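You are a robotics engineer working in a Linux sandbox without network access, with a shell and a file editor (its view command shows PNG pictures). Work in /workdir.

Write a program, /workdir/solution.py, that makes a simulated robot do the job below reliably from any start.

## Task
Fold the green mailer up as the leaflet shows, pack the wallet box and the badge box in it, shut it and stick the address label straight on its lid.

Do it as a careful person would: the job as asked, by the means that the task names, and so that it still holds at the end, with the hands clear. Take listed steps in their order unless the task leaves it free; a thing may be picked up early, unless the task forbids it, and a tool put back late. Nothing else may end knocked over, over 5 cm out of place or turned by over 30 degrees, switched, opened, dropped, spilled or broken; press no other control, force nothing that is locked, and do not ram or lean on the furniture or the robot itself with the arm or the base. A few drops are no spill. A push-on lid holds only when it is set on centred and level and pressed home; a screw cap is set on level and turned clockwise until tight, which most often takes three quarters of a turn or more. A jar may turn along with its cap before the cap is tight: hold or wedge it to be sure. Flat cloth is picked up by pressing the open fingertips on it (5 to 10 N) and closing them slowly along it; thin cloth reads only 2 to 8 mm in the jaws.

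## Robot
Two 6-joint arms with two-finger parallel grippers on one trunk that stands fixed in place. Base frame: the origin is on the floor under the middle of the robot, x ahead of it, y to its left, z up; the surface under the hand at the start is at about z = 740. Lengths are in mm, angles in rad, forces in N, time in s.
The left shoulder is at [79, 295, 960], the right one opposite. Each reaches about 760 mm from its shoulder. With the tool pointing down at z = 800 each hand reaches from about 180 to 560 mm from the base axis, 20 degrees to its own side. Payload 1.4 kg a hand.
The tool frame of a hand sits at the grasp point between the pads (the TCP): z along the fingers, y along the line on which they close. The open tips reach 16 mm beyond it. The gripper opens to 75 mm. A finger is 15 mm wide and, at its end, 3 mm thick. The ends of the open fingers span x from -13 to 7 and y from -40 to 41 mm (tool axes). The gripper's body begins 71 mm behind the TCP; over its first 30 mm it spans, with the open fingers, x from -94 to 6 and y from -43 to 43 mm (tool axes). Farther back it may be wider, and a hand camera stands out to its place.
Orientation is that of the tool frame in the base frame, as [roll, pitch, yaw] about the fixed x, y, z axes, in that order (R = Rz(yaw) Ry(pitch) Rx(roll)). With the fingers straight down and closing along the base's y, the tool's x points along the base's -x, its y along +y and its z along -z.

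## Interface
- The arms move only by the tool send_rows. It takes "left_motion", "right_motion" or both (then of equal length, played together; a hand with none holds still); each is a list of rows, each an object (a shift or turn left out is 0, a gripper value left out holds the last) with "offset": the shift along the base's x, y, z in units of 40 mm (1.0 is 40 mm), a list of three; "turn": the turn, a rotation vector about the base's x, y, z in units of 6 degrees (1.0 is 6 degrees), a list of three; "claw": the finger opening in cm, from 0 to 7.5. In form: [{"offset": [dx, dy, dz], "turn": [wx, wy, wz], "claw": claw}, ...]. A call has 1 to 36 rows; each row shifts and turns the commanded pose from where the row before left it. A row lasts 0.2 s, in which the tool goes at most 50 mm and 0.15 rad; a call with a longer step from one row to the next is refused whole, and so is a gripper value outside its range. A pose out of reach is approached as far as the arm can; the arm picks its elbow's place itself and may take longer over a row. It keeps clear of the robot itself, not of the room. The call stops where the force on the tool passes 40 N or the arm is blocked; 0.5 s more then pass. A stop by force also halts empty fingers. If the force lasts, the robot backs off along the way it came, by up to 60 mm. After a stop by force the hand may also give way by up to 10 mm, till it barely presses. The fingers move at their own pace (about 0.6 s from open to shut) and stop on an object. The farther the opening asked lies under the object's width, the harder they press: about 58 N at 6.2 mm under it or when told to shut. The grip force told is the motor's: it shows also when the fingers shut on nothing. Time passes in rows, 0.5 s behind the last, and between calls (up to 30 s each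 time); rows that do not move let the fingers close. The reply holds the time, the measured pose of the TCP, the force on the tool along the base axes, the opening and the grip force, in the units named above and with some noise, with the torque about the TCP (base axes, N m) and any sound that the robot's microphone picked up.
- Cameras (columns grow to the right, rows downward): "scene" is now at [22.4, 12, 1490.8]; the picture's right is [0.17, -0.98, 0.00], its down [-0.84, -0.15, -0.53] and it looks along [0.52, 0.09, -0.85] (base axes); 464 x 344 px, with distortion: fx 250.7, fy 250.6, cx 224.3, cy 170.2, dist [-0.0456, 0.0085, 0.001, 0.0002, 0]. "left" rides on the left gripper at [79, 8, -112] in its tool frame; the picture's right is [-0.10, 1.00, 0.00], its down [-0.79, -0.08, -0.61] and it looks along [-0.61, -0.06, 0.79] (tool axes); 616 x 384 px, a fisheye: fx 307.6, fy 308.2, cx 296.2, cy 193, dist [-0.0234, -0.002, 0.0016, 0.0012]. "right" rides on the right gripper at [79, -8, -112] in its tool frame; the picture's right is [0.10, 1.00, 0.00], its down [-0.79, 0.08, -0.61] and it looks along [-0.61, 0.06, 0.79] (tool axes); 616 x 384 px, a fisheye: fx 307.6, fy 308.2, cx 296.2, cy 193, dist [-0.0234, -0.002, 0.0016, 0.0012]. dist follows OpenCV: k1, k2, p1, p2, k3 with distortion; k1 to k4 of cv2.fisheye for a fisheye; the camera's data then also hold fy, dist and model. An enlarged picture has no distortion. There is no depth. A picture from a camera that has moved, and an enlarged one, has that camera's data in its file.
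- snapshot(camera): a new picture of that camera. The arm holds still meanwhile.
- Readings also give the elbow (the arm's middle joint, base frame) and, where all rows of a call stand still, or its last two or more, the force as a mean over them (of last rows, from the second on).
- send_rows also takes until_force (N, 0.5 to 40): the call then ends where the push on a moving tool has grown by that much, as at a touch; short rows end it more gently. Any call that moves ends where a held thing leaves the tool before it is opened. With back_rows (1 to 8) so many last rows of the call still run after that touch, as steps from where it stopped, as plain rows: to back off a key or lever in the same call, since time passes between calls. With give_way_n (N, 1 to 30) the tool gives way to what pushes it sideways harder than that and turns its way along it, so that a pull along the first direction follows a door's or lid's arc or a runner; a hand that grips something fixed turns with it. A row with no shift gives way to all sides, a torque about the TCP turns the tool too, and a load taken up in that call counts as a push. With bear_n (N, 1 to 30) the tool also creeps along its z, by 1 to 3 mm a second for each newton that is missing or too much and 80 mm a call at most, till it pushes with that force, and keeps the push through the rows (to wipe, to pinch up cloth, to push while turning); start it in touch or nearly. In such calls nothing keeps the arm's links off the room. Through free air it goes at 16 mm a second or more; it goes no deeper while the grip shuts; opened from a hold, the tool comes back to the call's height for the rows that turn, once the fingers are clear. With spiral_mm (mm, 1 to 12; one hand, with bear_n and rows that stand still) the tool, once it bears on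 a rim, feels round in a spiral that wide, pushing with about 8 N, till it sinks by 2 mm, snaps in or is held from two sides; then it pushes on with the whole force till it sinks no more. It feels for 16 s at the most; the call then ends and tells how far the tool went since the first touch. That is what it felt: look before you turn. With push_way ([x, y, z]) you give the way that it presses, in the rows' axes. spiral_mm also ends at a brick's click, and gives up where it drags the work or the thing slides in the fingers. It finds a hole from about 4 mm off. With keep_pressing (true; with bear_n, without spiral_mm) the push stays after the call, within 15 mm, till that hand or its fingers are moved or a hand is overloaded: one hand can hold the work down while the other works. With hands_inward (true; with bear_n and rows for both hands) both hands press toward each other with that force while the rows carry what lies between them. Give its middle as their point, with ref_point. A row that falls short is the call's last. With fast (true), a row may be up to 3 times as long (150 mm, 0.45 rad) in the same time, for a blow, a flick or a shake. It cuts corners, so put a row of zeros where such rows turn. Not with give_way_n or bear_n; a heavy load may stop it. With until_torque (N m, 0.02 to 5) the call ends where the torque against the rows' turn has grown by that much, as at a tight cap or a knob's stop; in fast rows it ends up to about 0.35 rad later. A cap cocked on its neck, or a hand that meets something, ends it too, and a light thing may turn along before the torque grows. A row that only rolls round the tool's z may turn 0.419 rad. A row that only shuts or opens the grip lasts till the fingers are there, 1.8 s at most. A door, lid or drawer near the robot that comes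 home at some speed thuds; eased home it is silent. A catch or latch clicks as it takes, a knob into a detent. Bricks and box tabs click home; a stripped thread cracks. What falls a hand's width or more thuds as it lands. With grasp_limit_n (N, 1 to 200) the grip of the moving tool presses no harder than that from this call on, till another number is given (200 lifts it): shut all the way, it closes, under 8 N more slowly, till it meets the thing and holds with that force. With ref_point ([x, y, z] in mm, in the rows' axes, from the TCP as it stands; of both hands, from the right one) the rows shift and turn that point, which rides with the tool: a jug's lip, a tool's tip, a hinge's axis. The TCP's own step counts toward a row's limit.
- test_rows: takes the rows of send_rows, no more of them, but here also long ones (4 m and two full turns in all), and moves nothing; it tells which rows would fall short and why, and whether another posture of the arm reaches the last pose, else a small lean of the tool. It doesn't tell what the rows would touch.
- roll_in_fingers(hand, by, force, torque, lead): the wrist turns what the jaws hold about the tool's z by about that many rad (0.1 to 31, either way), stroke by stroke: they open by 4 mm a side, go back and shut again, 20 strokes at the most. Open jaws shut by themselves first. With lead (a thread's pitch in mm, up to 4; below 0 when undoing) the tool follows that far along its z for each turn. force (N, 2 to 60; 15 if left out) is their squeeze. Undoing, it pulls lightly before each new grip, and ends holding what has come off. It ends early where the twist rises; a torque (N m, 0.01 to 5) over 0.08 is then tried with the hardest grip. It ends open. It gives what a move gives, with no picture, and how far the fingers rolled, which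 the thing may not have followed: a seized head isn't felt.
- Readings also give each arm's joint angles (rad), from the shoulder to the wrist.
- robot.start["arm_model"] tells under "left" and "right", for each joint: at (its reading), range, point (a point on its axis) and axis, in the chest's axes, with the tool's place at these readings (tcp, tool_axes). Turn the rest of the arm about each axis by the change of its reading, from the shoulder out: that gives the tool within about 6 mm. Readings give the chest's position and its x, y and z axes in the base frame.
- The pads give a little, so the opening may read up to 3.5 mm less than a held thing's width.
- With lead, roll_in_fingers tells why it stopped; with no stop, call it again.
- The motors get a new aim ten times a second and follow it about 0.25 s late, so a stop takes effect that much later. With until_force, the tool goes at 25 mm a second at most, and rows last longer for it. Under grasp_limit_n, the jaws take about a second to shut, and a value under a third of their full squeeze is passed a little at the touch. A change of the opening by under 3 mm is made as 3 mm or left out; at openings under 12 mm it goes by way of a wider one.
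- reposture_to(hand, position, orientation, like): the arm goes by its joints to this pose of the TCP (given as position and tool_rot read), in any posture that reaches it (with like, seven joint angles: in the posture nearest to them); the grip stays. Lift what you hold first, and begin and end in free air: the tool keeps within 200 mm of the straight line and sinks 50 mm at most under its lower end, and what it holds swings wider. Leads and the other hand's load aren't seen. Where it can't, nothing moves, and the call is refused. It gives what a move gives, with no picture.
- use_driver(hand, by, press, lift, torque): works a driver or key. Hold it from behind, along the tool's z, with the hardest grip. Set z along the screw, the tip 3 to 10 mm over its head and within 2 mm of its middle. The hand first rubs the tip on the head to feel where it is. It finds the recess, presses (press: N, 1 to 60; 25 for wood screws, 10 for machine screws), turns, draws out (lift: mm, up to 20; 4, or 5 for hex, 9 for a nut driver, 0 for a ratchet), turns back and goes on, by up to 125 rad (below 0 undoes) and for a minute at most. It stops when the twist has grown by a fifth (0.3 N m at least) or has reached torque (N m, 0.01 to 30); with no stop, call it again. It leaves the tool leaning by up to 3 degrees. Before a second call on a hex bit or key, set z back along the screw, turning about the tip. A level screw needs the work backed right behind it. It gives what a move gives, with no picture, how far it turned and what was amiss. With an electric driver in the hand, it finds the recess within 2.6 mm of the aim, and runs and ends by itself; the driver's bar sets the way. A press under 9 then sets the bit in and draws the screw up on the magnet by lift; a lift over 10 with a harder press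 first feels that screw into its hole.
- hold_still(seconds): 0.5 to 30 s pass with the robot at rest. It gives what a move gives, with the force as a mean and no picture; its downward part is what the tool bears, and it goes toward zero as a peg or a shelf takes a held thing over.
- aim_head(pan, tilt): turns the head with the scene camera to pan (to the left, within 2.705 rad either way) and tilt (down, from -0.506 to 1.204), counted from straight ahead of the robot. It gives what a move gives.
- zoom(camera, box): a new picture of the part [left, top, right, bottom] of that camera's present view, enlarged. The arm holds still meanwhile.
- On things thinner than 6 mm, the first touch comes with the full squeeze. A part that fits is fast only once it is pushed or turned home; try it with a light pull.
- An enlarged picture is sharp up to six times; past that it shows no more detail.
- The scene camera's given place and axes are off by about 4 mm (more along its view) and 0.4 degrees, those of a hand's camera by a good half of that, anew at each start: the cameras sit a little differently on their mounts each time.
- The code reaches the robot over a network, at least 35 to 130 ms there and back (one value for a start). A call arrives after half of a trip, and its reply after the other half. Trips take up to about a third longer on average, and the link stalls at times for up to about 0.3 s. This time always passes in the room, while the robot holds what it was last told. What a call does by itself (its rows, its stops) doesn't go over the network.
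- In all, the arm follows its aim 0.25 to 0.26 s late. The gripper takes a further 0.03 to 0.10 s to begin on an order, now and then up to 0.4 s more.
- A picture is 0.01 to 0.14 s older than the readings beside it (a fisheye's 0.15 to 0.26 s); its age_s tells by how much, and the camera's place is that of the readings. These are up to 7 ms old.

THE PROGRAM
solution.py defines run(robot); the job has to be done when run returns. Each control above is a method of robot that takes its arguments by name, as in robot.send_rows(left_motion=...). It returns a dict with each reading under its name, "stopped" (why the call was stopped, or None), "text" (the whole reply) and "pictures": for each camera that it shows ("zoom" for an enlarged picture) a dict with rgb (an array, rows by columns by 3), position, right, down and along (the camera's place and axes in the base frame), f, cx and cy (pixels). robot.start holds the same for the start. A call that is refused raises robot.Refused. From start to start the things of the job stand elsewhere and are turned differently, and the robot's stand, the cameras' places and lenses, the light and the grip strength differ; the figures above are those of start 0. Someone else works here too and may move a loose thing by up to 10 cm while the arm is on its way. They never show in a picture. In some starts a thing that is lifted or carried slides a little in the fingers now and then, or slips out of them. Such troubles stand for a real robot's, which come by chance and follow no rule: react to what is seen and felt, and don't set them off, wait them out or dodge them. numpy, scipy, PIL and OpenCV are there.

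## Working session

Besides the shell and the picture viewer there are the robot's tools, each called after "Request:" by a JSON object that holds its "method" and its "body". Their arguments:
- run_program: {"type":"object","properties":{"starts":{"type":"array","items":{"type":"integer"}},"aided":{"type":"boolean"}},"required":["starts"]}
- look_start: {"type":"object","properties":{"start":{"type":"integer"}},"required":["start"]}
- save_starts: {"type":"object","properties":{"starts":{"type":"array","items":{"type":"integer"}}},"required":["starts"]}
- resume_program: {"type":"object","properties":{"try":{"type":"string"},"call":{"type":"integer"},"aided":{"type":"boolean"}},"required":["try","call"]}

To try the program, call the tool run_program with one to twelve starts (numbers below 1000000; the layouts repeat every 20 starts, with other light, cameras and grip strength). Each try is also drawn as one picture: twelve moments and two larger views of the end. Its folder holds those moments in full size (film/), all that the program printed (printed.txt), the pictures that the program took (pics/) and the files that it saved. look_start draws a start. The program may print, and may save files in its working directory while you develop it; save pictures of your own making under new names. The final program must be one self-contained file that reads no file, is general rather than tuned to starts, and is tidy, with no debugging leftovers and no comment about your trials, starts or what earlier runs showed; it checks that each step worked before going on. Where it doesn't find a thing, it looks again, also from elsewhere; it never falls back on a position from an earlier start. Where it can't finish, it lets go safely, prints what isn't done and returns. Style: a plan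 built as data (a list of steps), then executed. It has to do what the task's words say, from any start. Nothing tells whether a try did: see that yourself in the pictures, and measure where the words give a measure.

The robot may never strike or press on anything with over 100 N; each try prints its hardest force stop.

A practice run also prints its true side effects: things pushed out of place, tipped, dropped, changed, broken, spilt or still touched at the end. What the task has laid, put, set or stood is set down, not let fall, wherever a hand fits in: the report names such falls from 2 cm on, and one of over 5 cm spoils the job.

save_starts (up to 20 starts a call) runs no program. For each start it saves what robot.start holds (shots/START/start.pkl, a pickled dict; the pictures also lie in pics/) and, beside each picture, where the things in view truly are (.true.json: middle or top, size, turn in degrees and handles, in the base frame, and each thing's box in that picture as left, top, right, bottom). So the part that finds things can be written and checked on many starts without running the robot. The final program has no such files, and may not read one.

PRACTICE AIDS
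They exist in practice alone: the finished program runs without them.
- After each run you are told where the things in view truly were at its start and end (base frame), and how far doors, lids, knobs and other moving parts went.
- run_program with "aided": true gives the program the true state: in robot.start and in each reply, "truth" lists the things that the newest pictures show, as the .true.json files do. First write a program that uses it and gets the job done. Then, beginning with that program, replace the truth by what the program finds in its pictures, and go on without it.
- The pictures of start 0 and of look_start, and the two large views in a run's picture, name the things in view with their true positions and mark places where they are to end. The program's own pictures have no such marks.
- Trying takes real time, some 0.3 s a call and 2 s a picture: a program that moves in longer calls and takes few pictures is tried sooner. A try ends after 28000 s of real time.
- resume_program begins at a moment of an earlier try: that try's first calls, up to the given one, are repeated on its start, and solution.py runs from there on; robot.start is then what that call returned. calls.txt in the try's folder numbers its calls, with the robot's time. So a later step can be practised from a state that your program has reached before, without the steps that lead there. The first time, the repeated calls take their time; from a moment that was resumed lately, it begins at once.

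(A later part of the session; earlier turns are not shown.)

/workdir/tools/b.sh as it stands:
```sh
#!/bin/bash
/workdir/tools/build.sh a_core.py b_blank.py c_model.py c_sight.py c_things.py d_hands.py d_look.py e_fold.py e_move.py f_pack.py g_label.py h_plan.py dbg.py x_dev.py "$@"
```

```bash
cd /workdir && ls dev tools && cat dev/variant.txt && cat dev/e43.py && wc dev/*.py && ls runs | tail -5
```

```text
dev:
a_core.py
a_core_v1.py
b_blank.py
c_model.py
c_sight.py
c_things.py
cal_dev.py
d_hands.py
d_look.py
dbg.py
e1.py
e10.py
e11.py
e12.py
e13.py
e14.py
e15.py
e16.py
e17.py
e18.py
e19.py
e2.py
e20.py
e21.py
e22.py
e23.py
e24.py
e25.py
e26.py
e27.py
e28.py
e29.py
e3.py
e30.py
e31.py
e32.py
e33.py
e34.py
e35.py
e36.py
e37.py
e38.py
e4.py
e40.py
e41.py
e42.py
e43.py
e5.py
e6.py
e7.py
e8.py
e9.py
e_fold.py
e_move.py
f_pack.py
g_label.py
h_plan.py
kin0.py
lib0.py
old_bear.py
old_clamp.py
variant.txt
x_dev.py
x_help.py

tools:
b.sh
build.sh
calfit.py
calgls.py
calmodel.py
dry.py
dry2.py
env.py
fric.py
full.py
geom.py
l.sh
lab.py
m.sh
mont.py
rect.py
s.sh
t.sh
t3.py
t4.py
t5.py
tab.py
tint.py
CK,STOPAT='091_start5/258','crease the right'
CUTS=[WALL_DOWN[-1],WALL_UP[0]]
_wm=wall_marks
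WAYS=[]
def wall_marks(way,path,*a):
    WAYS[:]=[way,path]; return _wm(way,path,*a)
_mv=Rig.move
def mv(rig,paths,*a,**k):
    if sys._getframe(1).f_code.co_name!='go': return _mv(rig,paths,*a,**k)
    (side,marks),=paths.items(); way,path=WAYS
    cuts=[i+1 for i,p in enumerate(path) if p in CUTS or i==len(path)-1]
    for i,j in zip([0]+cuts,cuts):
        _mv(rig,{side:marks[i:j]},*a,**k); tell(HANDS[0],side,way,path[j-1])
Rig.move=mv
CUTS=[]
def tell(h,side,way,tag):
    a=h.arms[side]; T=a.tool(); p=carry(T,TIP+(0,way.inner*a.width/2,0))-way.foot; R=h.rig.robot; f=a.push()
    an=[R.truth[n]['now'] for n in side_walls(side)]; c=np.radians(np.cumsum(an)); L=np.array([59.2,6.8,59.7])
    g=lambda n:'%.0f'%R.truth[n]['now'] if R.truth[n]['call']==R.calls else '?'
    log('T',str(tag).replace(' ','')[:22],'in %.0f,%.0f'%(p@way.out,p[2]-5.5*abs(T[2,0])),'w%.1f'%a.width,'f%.0f,%.0f'%(-f[2],-f@way.out),
        *[g(n) for n in side_walls(side)],'tab %.1f,%.1f'%(L@np.cos(c),1.5+L@np.sin(c)) if c[2]>4.4 else '',g('front wall'),bw(R))
def run(robot):
    exec(open('/workdir/dev/variant.txt').read(),globals())
    go(robot,CK,STOPAT)

def bw(R):
    M=R.truth['green mailer']; F=inv(flat(*M['centre'][:2],M['yaw'],M['centre'][2]-1))
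    for n in ('back wall','lid','tuck flap','left lid wing','right lid wing'):
        t=R.truth.get(n)
        if t and t['call']==R.calls:
            p=carry(F,t['centre']); return '%.0f'%(t['now'] if n=='back wall' else np.degrees(np.arctan2(p[2]-1.5,p[1]-51.5)))+n[0]
    return '?'
_boe=bear_on_ears
def bear_on_ears(h,side):
    if type(h) is not Hands: return _boe(h,side)
    FINE[0]=True; _b=brief
    def b(rig,s,tag): _b(rig,s,tag); log('T  ears',rig.robot.truth['front wall']['now'],bw(rig.robot),'w%.0f'%rig.arms[s].width,rig.robot.truth['green mailer']['centre'],carry(inv(h.mailer.place),rig.arms[s].tip()).round())
    globals()['brief']=b
    try: _boe(h,side)
    finally: FINE[0]=False; globals()['brief']=_b
   466   2556  21596 dev/a_core.py
   378   1930  16223 dev/a_core_v1.py
   155    989   7669 dev/b_blank.py
   200   1364  10230 dev/c_model.py
   142    991   7667 dev/c_sight.py
    88    597   4372 dev/c_things.py
    42     94   2356 dev/cal_dev.py
   208   1085   9779 dev/d_hands.py
   200   1084   9135 dev/d_look.py
    50    312   2540 dev/dbg.py
    24     39   1163 dev/e1.py
    33    105   1894 dev/e10.py
    37     89   2423 dev/e11.py
    14     25    585 dev/e12.py
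    40     85   2074 dev/e13.py
    29    108   1795 dev/e14.py
     7     20    372 dev/e15.py
     8     25    471 dev/e16.py
    25     96   2226 dev/e17.py
     9     18    449 dev/e18.py
    20     51   1247 dev/e19.py
    34     79   1876 dev/e2.py
    13     33    618 dev/e20.py
    17     48   1063 dev/e21.py
     8     34    465 dev/e22.py
     3     13    196 dev/e23.py
    25     75   1468 dev/e24.py
    12     33    950 dev/e25.py
    11     39    727 dev/e26.py
    25     75   1774 dev/e27.py
    19     80   1434 dev/e28.py
    11     37    516 dev/e29.py
    27     64   1181 dev/e3.py
     5     13    334 dev/e30.py
    10     22    522 dev/e31.py
     7     17    354 dev/e32.py
     5      9    156 dev/e33.py
    15     45   1101 dev/e34.py
    16     44   1067 dev/e35.py
    19     51   1341 dev/e36.py
    22     61   1858 dev/e37.py
    23     78   1371 dev/e38.py
    51    128   3141 dev/e4.py
     1      3     26 dev/e40.py
    42    219   2587 dev/e41.py
    51    276   3236 dev/e42.py
    38    128   1990 dev/e43.py
    30     66   2025 dev/e5.py
    36     71   2134 dev/e6.py
    34     81   1934 dev/e7.py
    25     51   1475 dev/e8.py
    24     60   1540 dev/e9.py
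   344   2623  19149 dev/e_fold.py
   105    744   5720 dev/e_move.py
   197   1527  11690 dev/f_pack.py
   119    773   6427 dev/g_label.py
   119    640   5359 dev/h_plan.py
    29     80   1904 dev/kin0.py
    55    179   2930 dev/lib0.py
    66    551   4089 dev/old_bear.py
    13     83    653 dev/old_clamp.py
   120    449   6568 dev/x_dev.py
    27     90   1831 dev/x_help.py
  4028  21435 213046 total
093_start5
094_start5
095_start5
096_start5
097_start5
```

```bash
cd /workdir && cat dev/e_fold.py
```

```text
# ---------------------------------------------------------------- folding

def reach_of(panel):
    """How far a panel reaches from its crease."""
    _, outline, at, out = PANELS[panel]
    return ((outline - at[:2]) @ out[:2]).max()


class Straddle:
    """The jaws set across a crease. Places are given outward from the crease and above the table."""

    def __init__(self, mailer, panel, station, lean, face):
        _, _, at, out = PANELS[panel]
        along = np.cross(out, UP)
        self.rot = mailer.place[:3, :3] @ turn(out, lean) @ pointing(face=face * along)
        self.foot, self.out = carry(mailer.place, at * (1, 1, 0) + station * np.abs(along)), mailer.way(out)
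        self.inner, self.reach = -np.sign(self.rot[:, 1] @ self.out), reach_of(panel)

    def tool(self, outward, height, roll, width):
        """The pose with the inner fingertip at a place and the hand rolled inward by so many degrees."""
        rot = turn(np.cross(self.out, UP), roll) @ self.rot
        place = self.foot + outward * self.out + (height + 5.5 * abs(rot[2, 0])) * UP
        return holding(rot, TIP + (0, self.inner * width / 2, 0), place)


def straddles(hands, side, panel, stations, path, shapes=None, touched=(*PANELS, "table"), other=None):
    """The ways to set the jaws across a crease, each with its ease, the best first."""
    ways = [Straddle(hands.mailer, panel, station, lean, face)
            for station in stations for lean in range(-50, 51, 10) for face in (1, -1)]
    tools, widths = np.array([[mark.tool for mark in path(way)] for way in ways]), [m.claw for m in path(ways[0])]
    scores = hands.rate(side, tools, widths, shapes, touched, other)
    merit = np.minimum(scores, 1.1) + [-0.6 * way.rot[2, 2] for way in ways]
    return [(merit[i], scores[i], side, ways[i]) for i in np.argsort(-merit)]


def best_straddle(hands, sides, panel, stations, path):
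    def merit(option):
        merit, _, side, way = option
        return merit + 2 * min(strongest(hands.arms[side], path(way)[1].tool) / 22, 1)

    _, score, side, way = max((option for side in sides for option in straddles(hands, side, panel, stations, path)[:12]), key=merit)
    hands.need(score, f"get under the {panel}")
    hands.draw_back(OTHER[side])
    return side, way


BEHIND = 7


def crease_path(way, roll):
    return [Mark(way.tool(-BEHIND, CARD + up, r, 70), 70) for up, r in ((30, 6), (0, -2), (0, roll / 2), (0, roll), (30, roll))]


def crease(hands, side, way, roll):
    """Press behind the crease with one fingertip, feel for the panel's edge with the other and roll it up.

    A first short stroke lifts the edge off the table, so that it lies well within the jaws for the second."""
    rig, arm = hands.rig, hands.arms[side]
    bear = -min(20, strongest(arm, way.tool(-BEHIND, CARD, 0, 75))) * UP - 2 * way.out
    wide, tight = min(way.reach + 18, 75), way.reach - 12

    def set_at(tilt, width, claw=None, rows=1, force=bear):
        return Mark(way.tool(-BEHIND, CARD, tilt, width), claw, force, rows)

    def set_down():
        rig.move({side: [way.tool(-BEHIND, CARD + 8, 6, wide)]}, step=12)
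        rig.settle(side, 2.5, 2)
        rig.move({side: [set_at(6, wide, rows=2, force=-3 * UP), set_at(6, wide, rows=4)]}, step=8)

    def catches(tilt):
        rig.move({side: [set_at(tilt + 2, wide, wide, 3), set_at(tilt, wide, rows=2),
                         set_at(tilt, way.reach + 5, tight, 9)]}, slips=1, grasp_limit_n=5)
        return arm.width > tight + 3

    def roll_up(tilt, angle, seconds):
        width = arm.width
        rig.move({side: [set_at(r, width) for r in np.linspace(tilt, angle, 5)]}, step=7, slips=1, grasp_limit_n=6)
        rig.wait(seconds)
        rig.move({side: [Mark(arm.aim, 75, -12 * UP), set_at(angle, 75, rows=2, force=0 * UP)]
                  + [Mark(way.tool(-BEHIND, CARD + 8, r, wide), wide) for r in np.linspace(angle, 6, 4)]}, step=15, slips=1)

    hands.travel(side, way.tool(-BEHIND, CARD + 28, 6, wide), wide)
    set_down()
    tilt = next((tilt for tilt in np.arange(3.5, -6, -1.5) if catches(tilt)), None)
    if tilt is None or not catches(tilt - 2):
        raise Trouble("the fingertip doesn't find the edge of the card")
    roll_up(tilt - 2, 20, 2)
    set_down()
    if catches(tilt):
        roll_up(tilt, roll, 7)


def lift_edge(hands, panel, stations, roll):
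    """Bend a flat panel up far enough for a finger to get under it."""
    side, way = best_straddle(hands, SIDES, panel, stations, lambda way: crease_path(way, roll))
    crease(hands, side, way, roll)
    hands.rig.move({side: [way.tool(-BEHIND, 45, 6, 75)]})
    hands.mailer = hands.mailer.folded({panel: 0.5 * roll})


def push(hands, side, stages, spots, what, seconds=9, back=1, width=0):
    """One hand holds the base down while the other pushes through the stages, waits, and goes part of the way back."""
    holder, shapes = OTHER[side], [stage.mailer for stage in stages]
    tools, score = hands.lay_out(side, stages)
    hold, room = hands.find_hold(holder, spots, shapes, filling(hands.arms[side], tools), width)
    if room < 0.8:
        hold, room = hands.find_hold(holder, spots, shapes, np.array([[*stage.tip, 25] for stage in stages]), width)
        tools, score = hands.lay_out(side, stages, filling(hands.arms[holder], hold.tool, width))
    hands.need(min(score, room), what)
    hold_down(hands, holder, hold)
    hands.travel(side, tools[0])
    hands.rig.move({side: [Mark(tool, force=1.5 * stage.way) for tool, stage in zip(tools[1:-back], stages[1:])]}, step=9)
    hands.rig.wait(seconds)
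    hands.rig.move({side: list(tools[-back:])}, step=15)
    hands.mailer = stages[-1].mailer


def on_panel(mailer, angles, panel, x, y, off=0.0, **more):
    """The stage in which the fingertips push on a panel's outer face, or stand off from it."""
    shape = mailer.folded(angles)
    return Stage(shape.at(panel, x, y, -off), shape.way(UP, panel), shape, **more)


def hold_down(hands, side, hold):
    """Press the mailer down with a hand, unless it does so there already."""
    arm = hands.arms[side]
    pressing = np.linalg.norm(arm.wanted) > 5
    if not pressing or np.linalg.norm(gap(arm.aim, hold.tool)) > 0.01:
        if pressing:
            hands.let_go(side)
        if ease(arm, raised(hold.tool, 25)[None], hold.claw, [], other=hands.filled(OTHER[side]))[0] < 1:
            hands.draw_back(OTHER[side])
        hands.press(side, hold)


# For each wall: the tab by which it is swung, where that is pinched, the slants to try, and the push per 100 degrees.
SWINGS = {"back wall": ("wing", (96, 168), np.arange(-15, 46, 7.5), 2.4),
          "front wall": ("front ear", (98, -84), -np.arange(15, 61, 7.5), 2.4)}


def plan_swing(hands, side, wall, end):
    """The best way in which a hand goes to a tab, swings the wall over to an angle and back, and leaves."""
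    m, way = hands.mailer, WAY[side]
    tab, (x, y), slants, _ = SWINGS[wall]
    tab, start, fingers = f"{side} {tab}", max(m.angles[wall], 5), turn(UP, way * slants) @ (-way, 0, 0)
    grasps = np.concatenate([hand((way * x, y, CARD / 2), fingers, face * np.cross(fingers, UP)) for face in (1, -1)])
    shapes = [m.folded({wall: a, "lid": 0, tab: 0}) for a in np.r_[np.linspace(start, end, 8), 0.8 * end, 0.6 * end]]
    bends = [(first, middle, last) for first in ((20, 30, 40) if start < 30 else m.angles[tab] + np.array([0, 10, 20]))
             for middle in (0, -10) + (10,) * (wall == "back wall") for last in (-10, -20, -30)]
    swings = np.concatenate([
        np.stack([shape.folded({tab: np.interp(shape.angles[wall], (start, 88, 142), bend)}).frames[tab] @ grasps
                  for shape in shapes], 1) for bend in bends])
    rots, spot = swings[:, :1, :3, :3], m.at(tab, way * x, y)
    lowest = spot[2] - np.abs(rots[..., 2, :2]) @ (5.5, 20.5)
    astride = holding(rots, TIP, spot + np.maximum(TABLE + 3 - lowest, 0)[..., None] * UP)
    outside = pose(-38 * unit(rots[..., 2] * (1, 1, 0))) @ astride
    paths = np.concatenate([raised(outside, 25), outside, astride, swings, swings[:, -1:] @ pose((0, 0, -55))], 1)
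    scores = np.minimum(hands.rate(side, paths[:, :2], 36), hands.rate(
        side, paths[:, 1:], [36, 36] + [0] * 10 + [30], [m, m, *shapes, shapes[-1]], (tab, PANELS[tab][0])))
    best = (np.minimum(scores, 1.1) - np.linspace(0, 0.05, len(scores))).argmax()
    return scores[best], paths[best], shapes


def swing_wall(hands, wall):
    """Pinch a tab that stands off the table and swing its wall far over, so that it springs back to nearly upright."""
    tab, (x, y) = SWINGS[wall][:2]
    sides = [side for side in SIDES if hands.mailer.at(f"{side} {tab}", WAY[side] * x, y)[2] > TABLE + 7] or ["left"]
    for end in (142, 134, 125, 105, 80):
        score, path, shapes, side = max(((*plan_swing(hands, side, wall, end), side) for side in sides), key=lambda plan: plan[0])
        if score > 0.5:
            break
    hold, room = hands.find_hold(OTHER[side], on_side_wall(-WAY[side]), shapes, filling(hands.arms[side], path), 66)
    hands.need(min(score, room, (end - 70) / 72, (end - hands.mailer.angles[wall] / 0.6) / 25), f"swing the {wall} up")
    hold_down(hands, OTHER[side], hold)
    hands.travel(side, path[0], claw=36)
    lifts = [Mark(tool, force=(0.5 + SWINGS[wall][3] * shape.angles[wall] / 100) * shape.way(UP, wall))
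             for tool, shape in zip(path[4:-3], shapes[1:])]
    hands.rig.move({side: [path[1], path[2], Mark(path[3], 0, rows=5), *lifts]}, step=9, grasp_limit_n=45)
    hands.rig.wait(10)
    hands.rig.move({side: [*path[-3:-1], Mark(path[-2], 30, rows=3), path[-1]]}, step=12)
    hands.mailer = shapes[-1]


def on_side_wall(way):
    return [(way * x, y) for x, y in ((165, 0), (175, 0), (187, 0))]


def fold_ear(hands, side, end):
    m, ear, way, sign = hands.mailer, f"{side} {end} ear", WAY[side], -1 if end == "front" else 1
    start = m.angles[ear]
    steps = [(start, 18), (start, 2)] + [(a, 0) for a in (30, 60, 85, 105, 125) if a > start + 10] + [(105, 4), (75, 18)]
    reached = np.maximum.accumulate([a for a, _ in steps])
    stages = [on_panel(m, {ear: a}, ear, way * 116, sign * np.interp(far, (30, 85, 125), (66, 70, 64)), off)
              for (a, off), far in zip(steps, reached)]
    spots = [(-way * x, y) for x in (25, 45, 5) for y in (0, -20, 20)]
    push(hands, side, stages, spots, f"fold the {ear}", back=2)


def bear_on_ears(hands, side):
    """Lay the open fingers on both ears of a side and draw them down and together, which stands the walls upright.

    The front wall gets there first; the hand then slides down its ear, so that the back one stays under load."""
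    m, way, ears = hands.mailer, WAY[side], [f"{side} front ear", f"{side} back ear"]
    upright = {"front wall": 92, "back wall": 92, f"{side} wing": -15} | {ear: max(m.angles[ear], 84) for ear in ears}
    shapes = [m.folded({name: m.angles[name] + (angle - m.angles[name]) * t for name, angle in upright.items()})
              for t in (0, 0, 0, 1, 1)]
    ends = np.array([[shape.at(ear, way * 109, y) for ear, y in zip(ears, (-103.4, 103.4))] for shape in shapes])
    widths = np.minimum(np.linalg.norm(ends[:, 1] - ends[:, 0], axis=1) - (8, 8, 8, 8, 20), 75)
    places = ends.mean(1) + m.way([(0, -1, 22), (0, -1, 0), (0, -1, 0), (0, 2, 0), (0, 8, -3)])
    leans = [(45, 1, (-12, 0, 7.5)), (35, 1, (-7, 0, 13))] + [(lean, face, TIP) for lean in (0, 15) for face in (1, -1)]
    paths = np.array([holding(m.place[:3, :3] @ turn((0, 1, 0), way * lean) @ pointing(face=(-way * face, 0, 0)),
                              edge, places) for lean, face, edge in leans])
    scores = hands.rate(side, paths, widths, shapes, ears, hands.filled(OTHER[side]))
    best = (np.minimum(scores, 0.8) - np.linspace(0, 0.2, len(leans))).argmax()
    hands.need(scores[best], "stand the walls up")
    forces = np.minimum((5, 14, 14, 14), strongest(hands.arms[side], paths[best, -1]))
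    hands.travel(side, paths[best, 0], widths[0])
    hands.rig.move({side: [Mark(tool, width, -force * UP, 4, True)
                           for tool, width, force in zip(paths[best, 1:], widths[1:], forces)]}, step=6, slips=2, grasp_limit_n=30)
    hands.mailer = shapes[-1].folded({f"{side} wing": m.angles[f"{side} wing"]})


# The way of the jaws that close a side. Each mark holds the inner fingertip's place (outward from the outer wall's
# crease and above the table), the hand's tilt, the opening, and the push downward and inward.
WALL_UNDER = [(140, 16, 50, 0, 0, 0), (127, 7, 50, 0, 0, 0), (108, 7, 50, 0, 0, 0), (104, 20, 50, 0, 0, 0),
              (97, 39, 50, 0, 0, 0), (77, 66, 48, 20, 0, 0), (43, 87, 46, 52, 0, 0), (0, 93, 44, 72, 0, 0),
              (-35, 82, 37, 64, 1, 0), (-42, 70, 29, 58, 3, 0)]
WALL_BEHIND = [(28, 100, 55, 60, 0, 0), (21, 77, 55, 60, 0, 0), (-6, 82, 55, 60, 0, 1), (-20, 88, 55, 60, 0, 1),
               (-33, 88, 55, 60, 0, 2), (-34, 74, 48, 52, 1, 2)]
# The flat of the finger folds the wall's top as far as it goes; its spring then drives the tab down into the slot.
WALL_IRON = [(-30, 70, 45, 46, 1, 2), (-21, 62, 55, 39, 1, 2), (-21, 56, 55, 39, 6, 2), (-21, 50, 55, 39, 18, 2),
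             (-22, 48, 55, 41, 22, 1)]
WALL_DOWN = [(-28, 52, 35, 37, 2, 2), (-33, 40, 10, 35, 2, 1), (-33, 28, 0, 35, 3, 0), (-22, 22, 0, 24, 2, 0),
             (-14, 18, 0, 16, 2, 0), (-8.5, 14, 0, 0, 3, 0)]
WALL_AGAIN = [(-11, 13, 0, 14, 1, 0), (-8.5, 12, 0, 0, 3, 0)]
WALL_UP = [(-14, 13, 0, 16, 0, 0), (-25, 24, 0, 27, 0, 1), (-35, 46, 12, 38, 0, 2), (-37, 63, 32, 46, 0, 2)]
WALL_OFF = [(-22, 58, 55, 41, 0, 0), (-22, 74, 55, 58, 0, 0), (8, 105, 50, 58, 0, 0)]


def wall_marks(way, path, hardest=0):
    return [Mark(way.tool(x, z, -tilt, width or 10), width, -min(down, hardest) * UP - inward * way.out,
                 1 + 2 * bool(down), bool(width)) for x, z, tilt, width, down, inward in path]


def side_walls(side):
    return [f"{side} {name}" for name in ("outer wall", "wall top", "inner wall")]


def closed_side(side):
    return (*side_walls(side), f"{side} front ear", f"{side} back ear")


def tuck_ears(hands, side):
    """Push both ears of a side far in with the open fingers, or they would jam the rising wall."""
    m, way, ears = hands.mailer, WAY[side], [f"{side} front ear", f"{side} back ear"]
    start = min(m.angles[ear] for ear in ears)
    moments = [(start, start - 25, 30), (start, start - 15, 0), (90, 90, 0), (115, 115, 0), (140, 140, 0), (90, 80, 0), (85, 70, 30)]
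    shapes = [m.folded(dict.fromkeys(ears, angle)) for angle, _, _ in moments]
    ends = np.array([[m.folded({ear: angle}).at(ear, way * 114, y, -4) + height * UP for ear, y in zip(ears, (-72, 72))]
                     for _, angle, height in moments])
    widths = np.linalg.norm(ends[:, 1] - ends[:, 0], axis=1).clip(30, 55) - 2
    paths = np.array([holding(m.place[:3, :3] @ turn((1, 0, 0), slant) @ turn((0, 1, 0), way * lean)
                              @ pointing(face=(way * face, 0, 0)), TIP, ends.mean(1))
                      for slant in (0, 6) for lean, face in ((46, 1), (40, 1), (35, -1), (45, -1), (25, -1))])
    scores = hands.rate(side, paths, widths, shapes, ears, hands.filled(OTHER[side]))
    best = (np.minimum(scores, 0.8) - np.linspace(0, 0.1, len(paths))).argmax()
    hands.need(scores[best], f"push the {side} ears in")
    marks = [Mark(tool, width, m.way((-way * push, 0, 0)), gradual=True)
             for tool, width, push in zip(paths[best], widths, (0, 0, 1, 2, 3, 0, 0))]
    hands.travel(side, marks[0].tool, widths[0])
    hands.rig.move({side: marks[1:5]}, step=8, grasp_limit_n=25)
    hands.rig.wait(9)
    hands.rig.move({side: marks[5:]}, step=8)
    hands.mailer = shapes[-1]


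def on_wall_top(mailer, side):
    """Poses that bear on the top of a closed side wall: with the fingers' sloping edge, and then with their tips."""
    way = WAY[side]
    leans = [(45, 1, (-12, 0, 7.5)), (35, 1, (-7, 0, 13))] + [(lean, face, TIP) for lean in (15, 0) for face in (1, -1)]
    return np.array([holding(mailer.place[:3, :3] @ turn(UP, yaw) @ turn((0, 1, 0), way * lean)
                             @ pointing(face=(-way * face, 0, 0)), edge, mailer.at("base", way * 78, -7, 62))
                     for lean, face, edge in leans for yaw in (0, -25, 25)])


def bear_on_side(hands, side, force, other=None):
    tools = on_wall_top(hands.mailer, side)
    scores = hands.rate(side, np.stack([raised(tools, 25), tools], 1), 0, touched=closed_side(side), other=other)
    best = (np.minimum(scores, 0.8) - np.linspace(0, 0.2, len(scores))).argmax()
    hands.need(scores[best], f"bear on the {side} side")
    hands.draw_back(OTHER[side])
    hands.press(side, Mark(tools[best], 0), force)


def close_side(hands, side):
    """Raise a side wall, fold it over the ears and squeeze it till its tab clicks into the floor."""
    m, rig, holder, walls = hands.mailer, hands.rig, OTHER[side], side_walls(side)
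    rise = WALL_UNDER if m.angles[walls[0]] < 35 else WALL_BEHIND
    upright = dict.fromkeys((*closed_side(side), "front wall", "back wall"), 89)
    shut, whole = m.folded(upright | {f"{side} wing": -15}), rise + WALL_IRON + WALL_DOWN + WALL_OFF
    spots = [(-WAY[side] * x, y) for x in (25, 10, 40, 55) for y in (0, -20, 20)]
    shapes, options = [m] * (len(rise) - 3) + [shut] * (len(whole) - len(rise) + 3), []
    second = m.angles[f"{holder} outer wall"] > 80
    for _, score, _, way in straddles(hands, side, walls[0], (0, -10, 10), lambda way: wall_marks(way, whole),
                                      shapes, (*closed_side(side), "table", "base"))[:8]:
        marks = wall_marks(way, whole[len(rise) - 4:])
        filled = np.vstack([filling(hands.arms[side], *mark[:2]) for mark in marks])
        hold, room = (None, 1) if second else hands.find_hold(holder, spots, [m], filled)
        hardest = 1.1 * strongest(hands.arms[side], wall_marks(way, WALL_IRON)[-1].tool)
        options.append((min(score, room, (hardest - 14) / 7, 0.9), -len(options), way, hardest, hold, filled))
        if options[-1][0] >= 0.9:
            break
    score, _, way, hardest, hold, filled = max(options, key=lambda option: option[:2])
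    hands.need(score, f"close the {side} side")

    def go(path, step=6):
        rig.move({side: wall_marks(way, path, hardest)}, step=step, slips=5, grasp_limit_n=30)

    hands.draw_back(side)
    if second:
        bear_on_side(hands, holder, 17, filled)
        if rise is WALL_UNDER:
            tuck_ears(hands, side)
    else:
        hands.press(holder, hold)
    hands.travel(side, *wall_marks(way, rise)[0][:2])
    go(rise[1:], 8)
    if not second:
        hands.mailer = m.folded(dict(zip(walls, (90, 40, 45))))
        hands.let_go(holder)
        bear_on_ears(hands, holder)
    rig.heard = ""
    go(WALL_IRON)
    for _ in range(3):
        if "click" in rig.heard:
            break
        rig.wait(9)
        go(WALL_DOWN + 2 * WALL_AGAIN + WALL_UP + WALL_IRON)
    go(WALL_OFF, 10)
    hands.mailer = hands.mailer.folded(upright if "click" in rig.heard else dict(zip(walls, (55, 50, 65))))
    if "click" in rig.heard:
        hands.latched |= set(upright)
```

```bash
cd /workdir && tools/b.sh e43.py && cat dev/d_hands.py dev/e_move.py dev/h_plan.py
```

```text
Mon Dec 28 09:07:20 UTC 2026


# ---------------------------------------------------------------- the hands at work

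ROTATIONS = all_rotations()
OTHER = {"left": "right", "right": "left"}
ENOUGH = 0.05


class Stage(NamedTuple):
    """A moment of a push: where the fingertips are, the way they push, and the mailer's shape then."""
    tip: np.ndarray
    way: np.ndarray
    mailer: Mailer
    touched: tuple = ()
    fit: object = None


class Hands:
    """Finds poses and ways for the hands that keep clear of what is on the table."""

    def __init__(self, rig, mailer=None):
        self.rig, self.arms, self.mailer, self.things = rig, rig.arms, mailer, {}
        self.floor, self.room, self.latched = CARD, AMPLE, set()
        self.near = self.left = self.label = self.pinch = None

    def need(self, room, what):
        self.room = min(self.room, room)
        if room < ENOUGH:
            raise Trouble(f"there is no room to {what}")

    def solids(self, mailer=None):
        mailer, things = mailer or self.mailer, list(self.things.values())
        if mailer is None:
            return things
        return mailer.solids() + [block("base", mailer.place @ pose((0, 12, 0)), (85, 52, self.floor))] * (self.floor > CARD) + things

    def filled(self, side):
        arm = self.arms[side]
        return filling(arm, arm.aim, arm.width)

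    def home(self, side):
        return hand((265, 455 * self.arms[side].sign, 960))

    def travel(self, side, goal, claw=0.0):
        """Through free air to a pose, by way of poses above the start and the goal if need be."""
        arm = self.arms[side]
        stops = [arm.aim, goal, self.home(side)]
        for end in (arm.aim, goal):
            stops += [raised(end, h) for h in (40, 90, 160)] + [end @ pose((0, 0, -d)) for d in (40, 90)]
            stops += [pose(d) @ end for d in ((0, 80 * arm.sign, 30), (-60, 0, 50), (0, 130 * arm.sign, 120))]
        stops += [hand((x, y * arm.sign, z), (lean, -lean * arm.sign, -1), (-1, arm.sign, 0))
                  for x, y, z, lean in ((300, 220, 920, 0.2), (330, 120, 1000, 0.6), (430, 280, 920, 0.5))]
        q, room = arm.solve(np.array(stops))
        q = q[(room > 0.08) | (np.arange(len(q)) < 2)]
        solids, other = self.solids(), self.filled(OTHER[side])

        def toll(first, second, count):
            tools = arm.forward(np.linspace(q[first], q[second], count, axis=1))[0]
            scores = np.minimum(*[ease(arm, tools, width, solids, other=other) for width in (claw, arm.width)]).clip(-2)
            lengths = np.linalg.norm(np.diff(carry(tools, TIP), axis=1), axis=-1).sum(1)
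            lengths += 60 * np.abs(q[first] - q[second]).max(1)
            narrows = (scores[:, [0, -1]].min(1) - scores.min(1)) * (scores.min(1) < 1.3)
            return 40 + lengths * (1 + 30 * np.exp(-4 * scores).mean(1)) + 1500 * narrows

        costs, checked = np.zeros((len(q), len(q))), set()
        costs[np.triu_indices(len(q), 1)] = toll(*np.triu_indices(len(q), 1), 7)
        while True:
            before, route = dijkstra(costs, directed=False, indices=1, return_predecessors=True)[1], [0]
            while route[-1] != 1:
                route.append(before[route[-1]])
            fresh = {tuple(sorted(leg)) for leg in zip(route, route[1:])} - checked
            if not fresh:
                break
            checked |= fresh
            first, second = np.array(list(fresh)).T
            costs[first, second] = toll(first, second, 50)
        marks = []
        for a, b in zip(q[route], q[route[1:]]):
            count = int(np.abs(b - a).max() / 0.085) + 2
            marks += [Mark(tool) for tool in arm.forward(np.linspace(a, b, count)[1:])[0]]
            marks.append(marks[-1])
        marks[len(marks) // 3] = marks[len(marks) // 3]._replace(claw=claw)
        arm.load = np.zeros(6)
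        self.rig.move({side: marks}, step=45)
        arm.learn_friction()

    def draw_back(self, *sides):
        for side in sides or SIDES:
            if np.linalg.norm(gap(self.arms[side].aim, self.home(side))[:3]) > 30:
                self.travel(side, self.home(side))

    def clear(self):
        """Let go of the mailer and take both hands out of the way."""
        for side in sorted(SIDES, key=lambda side: np.linalg.norm(self.arms[side].wanted)) * 3:
            arm = self.arms[side]
            try:
                if arm.tip()[2] < TABLE + 150 and (arm.adrift or np.linalg.norm(arm.wanted) > 0.5):
                    claw = min(arm.width + 22, 75) if 1.5 < arm.width < 60 and (arm.adrift or not arm.claw) else None
                    self.rig.move({side: [Mark(arm.tool(), claw, rows=3), arm.tool() @ pose((0, 0, -45))]}, step=12)
                self.draw_back(side)
            except Trouble:
                continue
        for side in SIDES:
            if self.arms[side].adrift:
                self.rig.anchor(side)

    def rate(self, side, paths, widths, shapes=None, touched=(), other=None):
        """The least ease along each of several paths (paths by moments)."""
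        q, room = self.arms[side].solve(paths)
        scores = np.minimum(np.minimum(room.min(1) / 0.2, (1.2 - np.abs(np.diff(q, axis=1)).max((1, 2))) / 0.3), AMPLE)
        for i, width in enumerate(np.broadcast_to(widths, paths.shape[1])):
            left = scores > -0.3
            scores[left] = np.minimum(scores[left], ease(
                self.arms[side], paths[left, i], width, self.solids(shapes and shapes[i]), touched, True, other))
        return scores

    def lay_out(self, side, stages, other=None):
        """Poses in which the shut fingertips go through the stages, and the least ease among them."""
        tools, scores = [], []
        for stage in stages:
            reach = np.abs(stage.way @ ROTATIONS[:, :, :2]) @ (5.5, 2.5)
            tools.append(holding(ROTATIONS, TIP, stage.tip - reach[:, None] * stage.way))
            fits = np.minimum(stage.fit(ROTATIONS), AMPLE) if stage.fit else np.full(len(ROTATIONS), AMPLE)
            fits[fits > -0.5] = np.minimum(fits[fits > -0.5], ease(
                self.arms[side], tools[-1][fits > -0.5], 0, self.solids(stage.mailer), stage.touched, True, other))
            scores.append(fits)
        chain, least = thread(np.array(scores), ROTATIONS)
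        return np.array(tools)[np.arange(len(chain)), chain], least

    def find_hold(self, side, spots, shapes, other, width=0):
        """The best pose in which to press on one of some spots of the blank, and its ease.

        With a width, the two fingertips press side by side, so that the blank can't turn about them."""
        rots = ROTATIONS[ROTATIONS[:, 2, 2] < -0.45]
        if width:
            rots = np.concatenate([self.mailer.place[:3, :3] @ turn(UP, yaw) @ turn((0, 1, 0), np.arange(-50, 51, 10))
                                   @ pointing() for yaw in (0, -20, 20, 180, 160, 200)])
        arm, options = self.arms[side], []
        for x, y in spots:
            tools = hand_on(rots, self.mailer.at("base", x, y, self.floor))
            scores = ease(arm, raised(tools, 25), width, self.solids(), tips=True, other=other)
            for solids, others in [([], other)] + [(self.solids(shape), None) for shape in shapes]:
                left = scores > -0.3
                scores[left] = np.minimum(scores[left], ease(arm, tools[left], width, solids, ("base",), True, others))
            merits = np.minimum(scores, 1.3) - 0.4 * rots[:, 2, 2] - 0.04 * len(options)
            options.append((merits.max(), Mark(tools[merits.argmax()], width), scores[merits.argmax()]))
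            if merits.max() > 1.55:
                break
        return max(options, key=lambda option: option[0])[1:]

    def press(self, side, hold, force=24.0):
        """Set the fingertips down and bear on them."""
        tool = hold.tool
        force = min(force, strongest(self.arms[side], tool))
        self.travel(side, raised(tool, 25), hold.claw)
        self.rig.move({side: [raised(tool, 6), Mark(tool, force=-2 * UP, rows=2),
                              Mark(tool, force=-force * UP, rows=5)]}, step=8)

    def let_go(self, side, height=25):
        arm = self.arms[side]
        self.rig.move({side: [Mark(arm.tool(), rows=2), raised(arm.tool(), height)]}, step=12)


class Idle:
    """A rig that only pretends to move, and sees nothing."""

    def __init__(self, rig):
        self.arms, self.scene, self.heard = copy.deepcopy(rig.arms), rig.scene, ""

    def move(self, paths, *_, **__):
        for side, path in paths.items():
            arm = self.arms[side]
            for mark in (mark if isinstance(mark, Mark) else Mark(mark) for mark in path):
                arm.aim, arm.wanted = mark.tool, np.asarray(mark.force, float)
                arm.width = arm.width if mark.claw is None else mark.claw

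    def wait(self, *_):
        pass

    def look(self, *_):
        raise Trouble("nothing is seen in a rehearsal")

    follow, settle, zoom = move, wait, look


class Rehearsal(Hands):
    """Goes through a step with the mailer at some place, moving nothing, to learn how much room it has."""

    def __init__(self, hands, place):
        vars(self).update(vars(hands), things=dict(hands.things), latched=set(hands.latched), room=AMPLE)
        self.rig, self.mailer = Idle(hands.rig), hands.mailer.moved(place)
        self.arms = self.rig.arms

    def travel(self, side, goal, claw=0.0):
        self.rig.move({side: [Mark(goal, claw)]})

    def room_for(self, act, *args):
        try:
            act(self, *args)
        except Trouble:
            pass
        return self.room


def hand_on(rots, place):
    """Poses in which the shut fingertips rest on a level surface at a place."""
    return holding(rots, TIP, place + (np.abs(rots[..., 2, :2]) @ (5.5, 2.5))[..., None] * UP)


# ---------------------------------------------------------------- sliding things about

UPRIGHT = ROTATIONS[ROTATIONS[:, 2, 2] < -0.6]


def between(start, goal, count):
    return np.array([nudged(start, gap(start, goal) * t) for t in np.linspace(0, 1, count)])


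def pull(hands, paths, force):
    """Bear on something with the fingertips of one hand or both, and draw it along their paths."""
    for side, path in paths.items():
        hands.press(side, Mark(path[0], 0), force)
    marks = {side: [Mark(b, force=0.4 * force * unit(b[:3, 3] - a[:3, 3] + 1e-6) - force * UP) for a, b in zip(path, path[1:])]
             for side, path in paths.items()}
    hands.rig.move(marks, step=8)
    hands.rig.follow({side: path[-1:] for side, path in marks.items()}, every_way=True)
    for side in paths:
        hands.let_go(side)


def drag(hands, goal):
    """Slide the mailer to a pose with a hand on each side of it."""
    start, paths = hands.mailer, {}
    shapes = [start.moved(place) for place in between(start.place, goal, 4)]
    for side in SIDES:
        wall = start.angles[f"{side} outer wall"]
        if wall > 80:
            options = np.stack([on_wall_top(shape, side) for shape in shapes], 1)
        else:
            options = np.concatenate([np.stack([hand_on(UPRIGHT, shape.at("base", WAY[side] * x, y, CARD)) for shape in shapes], 1)
                                      for x in ((60,) if wall > 10 else (115, 60)) for y in (-25, 25)])
        other = filling(hands.arms["left"], paths["left"]) if paths else None
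        scores = hands.rate(side, options, 0, shapes, closed_side(side) if wall > 80 else (), other)
        best = (np.minimum(scores, 1) - options[:, 0, 2, 2] * (wall < 80) - np.linspace(0, 0.2, len(scores))).argmax()
        hands.need(scores[best], "slide the mailer")
        paths[side] = options[best]
    pull(hands, paths, 8)
    hands.mailer = shapes[-1]


def clearance(hands, places):
    """For each of some places: how far the mailer would lie from the things around it, and its base from the table's edge."""
    own = np.vstack([np.linspace(solid.corners(), np.roll(solid.corners(), 1, 0), 4).reshape(-1, 3)
                     for solid in hands.mailer.moved(np.eye(4)).solids()])
    points, base = carry(places, own), carry(places, block("base", pose(), (166, 103, 0)).corners())
    gaps = [solid.distance(points).min(-1) for solid in [*hands.things.values(), ROBOT[0]]]
    return np.min(gaps + [base[..., 0].min(-1) - hands.near], 0)


def make_room(hands, best, act, *args):
    """Unless a step has room where the mailer lies, slide that to a place near the step's best one where it has."""
    here = hands.mailer.place
    spots = np.array([(best[0] + x, best[1] + y, best[2] + yaw) for x in range(-120, 61, 15)
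                      for y in range(-80, 161, 20) for yaw in range(-30, 31, 10)], float)
    places, scale = pose(np.c_[spots[:, :2], np.full(len(spots), TABLE)], turn(UP, spots[:, 2])), (45, 60, 20)
    room = Rehearsal(hands, here).room_for(act, *args) - (clearance(hands, here) < -5)
    if room > 0.5:
        return False
    costs = np.linalg.norm((spots - best) / scale, axis=1) + 0.3 * (16 - clearance(hands, places)).clip(0)
    goal = None
    for count in range(40):
        pick = costs.argmin()
        found = Rehearsal(hands, places[pick]).room_for(act, *args)
        if found > max(room + 0.1, ENOUGH) and Rehearsal(hands, here).room_for(drag, places[pick]) > ENOUGH:
            goal, room = places[pick], found
        if room > 0.8 - 0.02 * count:
            break
        costs += 2.5 * np.exp(-np.linalg.norm((spots - spots[pick]) / scale, axis=1) ** 2 * 1.5)
    if goal is not None:
        drag(hands, goal)
    return goal is not None


def parking(hands, name, places):
    """How badly a box would lie at some places: it belongs well left of the work, in easy reach and by itself."""
    x, y = places[..., 0], places[..., 1]
    faults = [min(390, hands.left - 65) - y, y - hands.left + 50, max(hands.near + 55, 310) - x, y - 110 - x, x - 500, y - 470]
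    faults += [85 - hands.things[other].distance(places) for other in GOODS if other != name and other in hands.things]
    return np.clip(faults, 0, None).sum(0)


def park(hands, name):
    """Slide a box off the blank and out of the way."""
    box = hands.things[name]
    start = box.frame[:3, 3]
    goals = np.array([(x, y, TABLE) for x in range(240, 541, 15) for y in range(300, 521, 15)], float)
    tracks = np.linspace(start, goals, 12, axis=1)[:, 2:]
    others = [solid.distance(tracks) for other, solid in hands.things.items() if other != name]
    blank = np.min([solid.distance(tracks) for solid in hands.mailer.solids()], 0)
    lying = min(solid.distance(start) for solid in hands.mailer.solids())
    bumps = (50 - np.min(others, 0)).clip(0).max(1) + (min(lying, 50) - blank).clip(0).max(1)
    goal = goals[(parking(hands, name, goals) + bumps + 0.15 * np.linalg.norm(goals - start, axis=1)).argmin()]
    options = np.stack([hand_on(UPRIGHT, top + box.high * UP) for top in np.linspace(start, goal, 3)], 1)
    scores = hands.rate("left", np.concatenate([raised(options[:, :1], 25), options], 1), 0, touched=(name,))
    best = (np.minimum(scores, 1) - 0.5 * options[:, 0, 2, 2]).argmax()
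    hands.need(scores[best], f"slide the {name} aside")
    come_over(hands, name, raised(options[best, 0], 25), 0)
    hold, room = hands.find_hold("right", [(x, 0) for x in (40, 110, 170)], [], filling(hands.arms["left"], options[best]), 66)
    if lying < 40 and room > ENOUGH:
        hands.press("right", hold)
    pull(hands, {"left": options[best]}, 6)
    hands.things[name] = block(name, pose(goal - start) @ box.frame, GOODS[name])


# ---------------------------------------------------------------- the plan

class Step(NamedTuple):
    """Something to do: the act with its arguments, and how to see and to tell that it is done.

    done gets the hands and the number of tries made; without it, a step is done once its act has gone through."""
    what: str
    act: tuple
    done: object = None
    creases: tuple = ()
    place: tuple = None
    see: tuple = ()
    tries: int = 4


def folded(least, relent=0):
    """The check that one of some creases is folded as far as given; each try lowers the demand by some degrees."""
    return lambda hands, tries: any(hands.mailer.angles[name] >= angle - relent * tries for name, angle in least.items())


def parked(name):
    return lambda hands, tries: parking(hands, name, hands.things[name].frame[:3, 3]) < 25 * (1 + tries)


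def packed(name):
    return lambda hands, tries: name not in hands.things


def latched(wall):
    return lambda hands, tries: wall in hands.latched


def label_on_lid(hands, tries):
    return np.linalg.norm(gap(hands.label, hands.mailer.place @ ON_LID)[:3]) < 40


def make_plan():
    """The steps in groups. Within a group, a step that has come undone is done again."""
    middle, ears = (410, 10, -90), [f"{side} {end} ear" for side in SIDES for end in ("front", "back")]
    plan = [
        [Step("find the things and where the hands truly are", (survey,))],
        [Step(f"slide the {name} aside", (park, name), parked(name), see=(find_boxes,)) for name in GOODS],
        [Step("crease the front wall", (lift_edge, "front wall", (-30, 30, -45, 45), 45),
              folded({"front wall": 18}, 1), ("front wall",), (365, 20, -80)),
         Step("crease the left wing", (lift_edge, "left wing", (14,), 40),
              folded({"left wing": 15, "back wall": 30}, 1), ("left wing",), (365, 20, -80)),
         Step("stand the back wall up", (swing_wall, "back wall"),
              folded({"back wall": 76}, 3), ("back wall", "lid", "left wing", "right wing"), (380, 20, -80))],
        [Step("stand the front wall up", (swing_wall, "front wall"),
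              folded({"front wall": 82}, 3), ("front wall", "left front ear", "right front ear"), (420, 15, -100))],
        [Step(f"fold the {ear} in", (fold_ear, *ear.split()[:2]), folded({ear: 72}, 3), (ear,), (395, 10, -90)) for ear in ears]]
    for side in SIDES:
        outer, _, inner = walls = tuple(side_walls(side))
        plan.append([
            Step(f"crease the {inner}", (lift_edge, inner, (25, -25), 32), folded({inner: 12, outer: 15}, 1), (inner,), middle),
            Step(f"close the {side} side", (close_side, side), latched(outer), walls + tuple(ears), middle)])
    plan += [[Step(f"pack the {name}", (pack, name), packed(name), place=(385, 10, -90), see=(look_for_box, name))] for name in GOODS]
    plan.append([Step(f"fold the {tab}", (fold_tab, side, tab), folded({tab: 82, "lid": 45}, 3), (tab, "lid"), middle)
                 for side, tab in (("right", "flap"), ("left", "left wing"), ("right", "right wing"))]
                + [Step("lower the lid", (shut_lid,), folded({"lid": 62}), ("lid", "flap"), middle, (look_at_lid,)),
                   Step("press the lid home", (press_lid,), folded({"lid": 86}), (), middle, (look_at_lid,))])
    return plan + [[Step("lay the label on the lid", (lay_label,), label_on_lid, place=middle, see=(look_for_label,))],
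                   [Step("smooth the label down", (smooth_label,), place=middle)]]


def survey(hands):
    hands.rig.move({side: [Mark(hands.home(side), 0)] * 2 for side in SIDES})
    find_blank(hands)
    calibrate(hands)
    find_label(hands)
    find_boxes(hands)


def attempt(hands, step):
    """Try a step once and look at what came of it. Tells whether its act went through."""
    before, through = hands.mailer, True
    try:
        for _ in range(3):
            if step.place is None or hands.pinch or not make_room(hands, step.place, *step.act):
                break
            hands.clear()
            look(hands)
        before = hands.mailer
        step.act[0](hands, *step.act[1:])
    except Trouble as trouble:
        print(f"Trying to {step.what}: {trouble}.")
        through = False
    hands.clear()
    if before is not None:
        look(hands, before, step.creases)
    if step.see:
        step.see[0](hands, *step.see[1:])
    return through


def execute(hands, plan):
    """Work the groups off, taking each from the plan when all its steps are done."""
    while plan:
        tries, through = dict.fromkeys((step.what for step in plan[0]), 0), set()
        while step := next((step for step in plan[0] if not (
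                step.done(hands, tries[step.what]) if step.done else step.what in through)), None):
            if tries[step.what] == step.tries:
                raise Trouble(f"{step.tries} tries to {step.what} have failed")
            tries[step.what] += 1
            if attempt(hands, step):
                through.add(step.what)
        del plan[0]


def run(robot):
    hands, plan = Hands(Rig(robot)), make_plan()
    try:
        execute(hands, plan)
        print("The mailer is packed, shut and labelled.")
    except (Trouble, robot.Refused) as trouble:
        hands.clear()
        print(f"Stopped, as {trouble}. Not done: {'; '.join(step.what for group in plan for step in group)}.")
```

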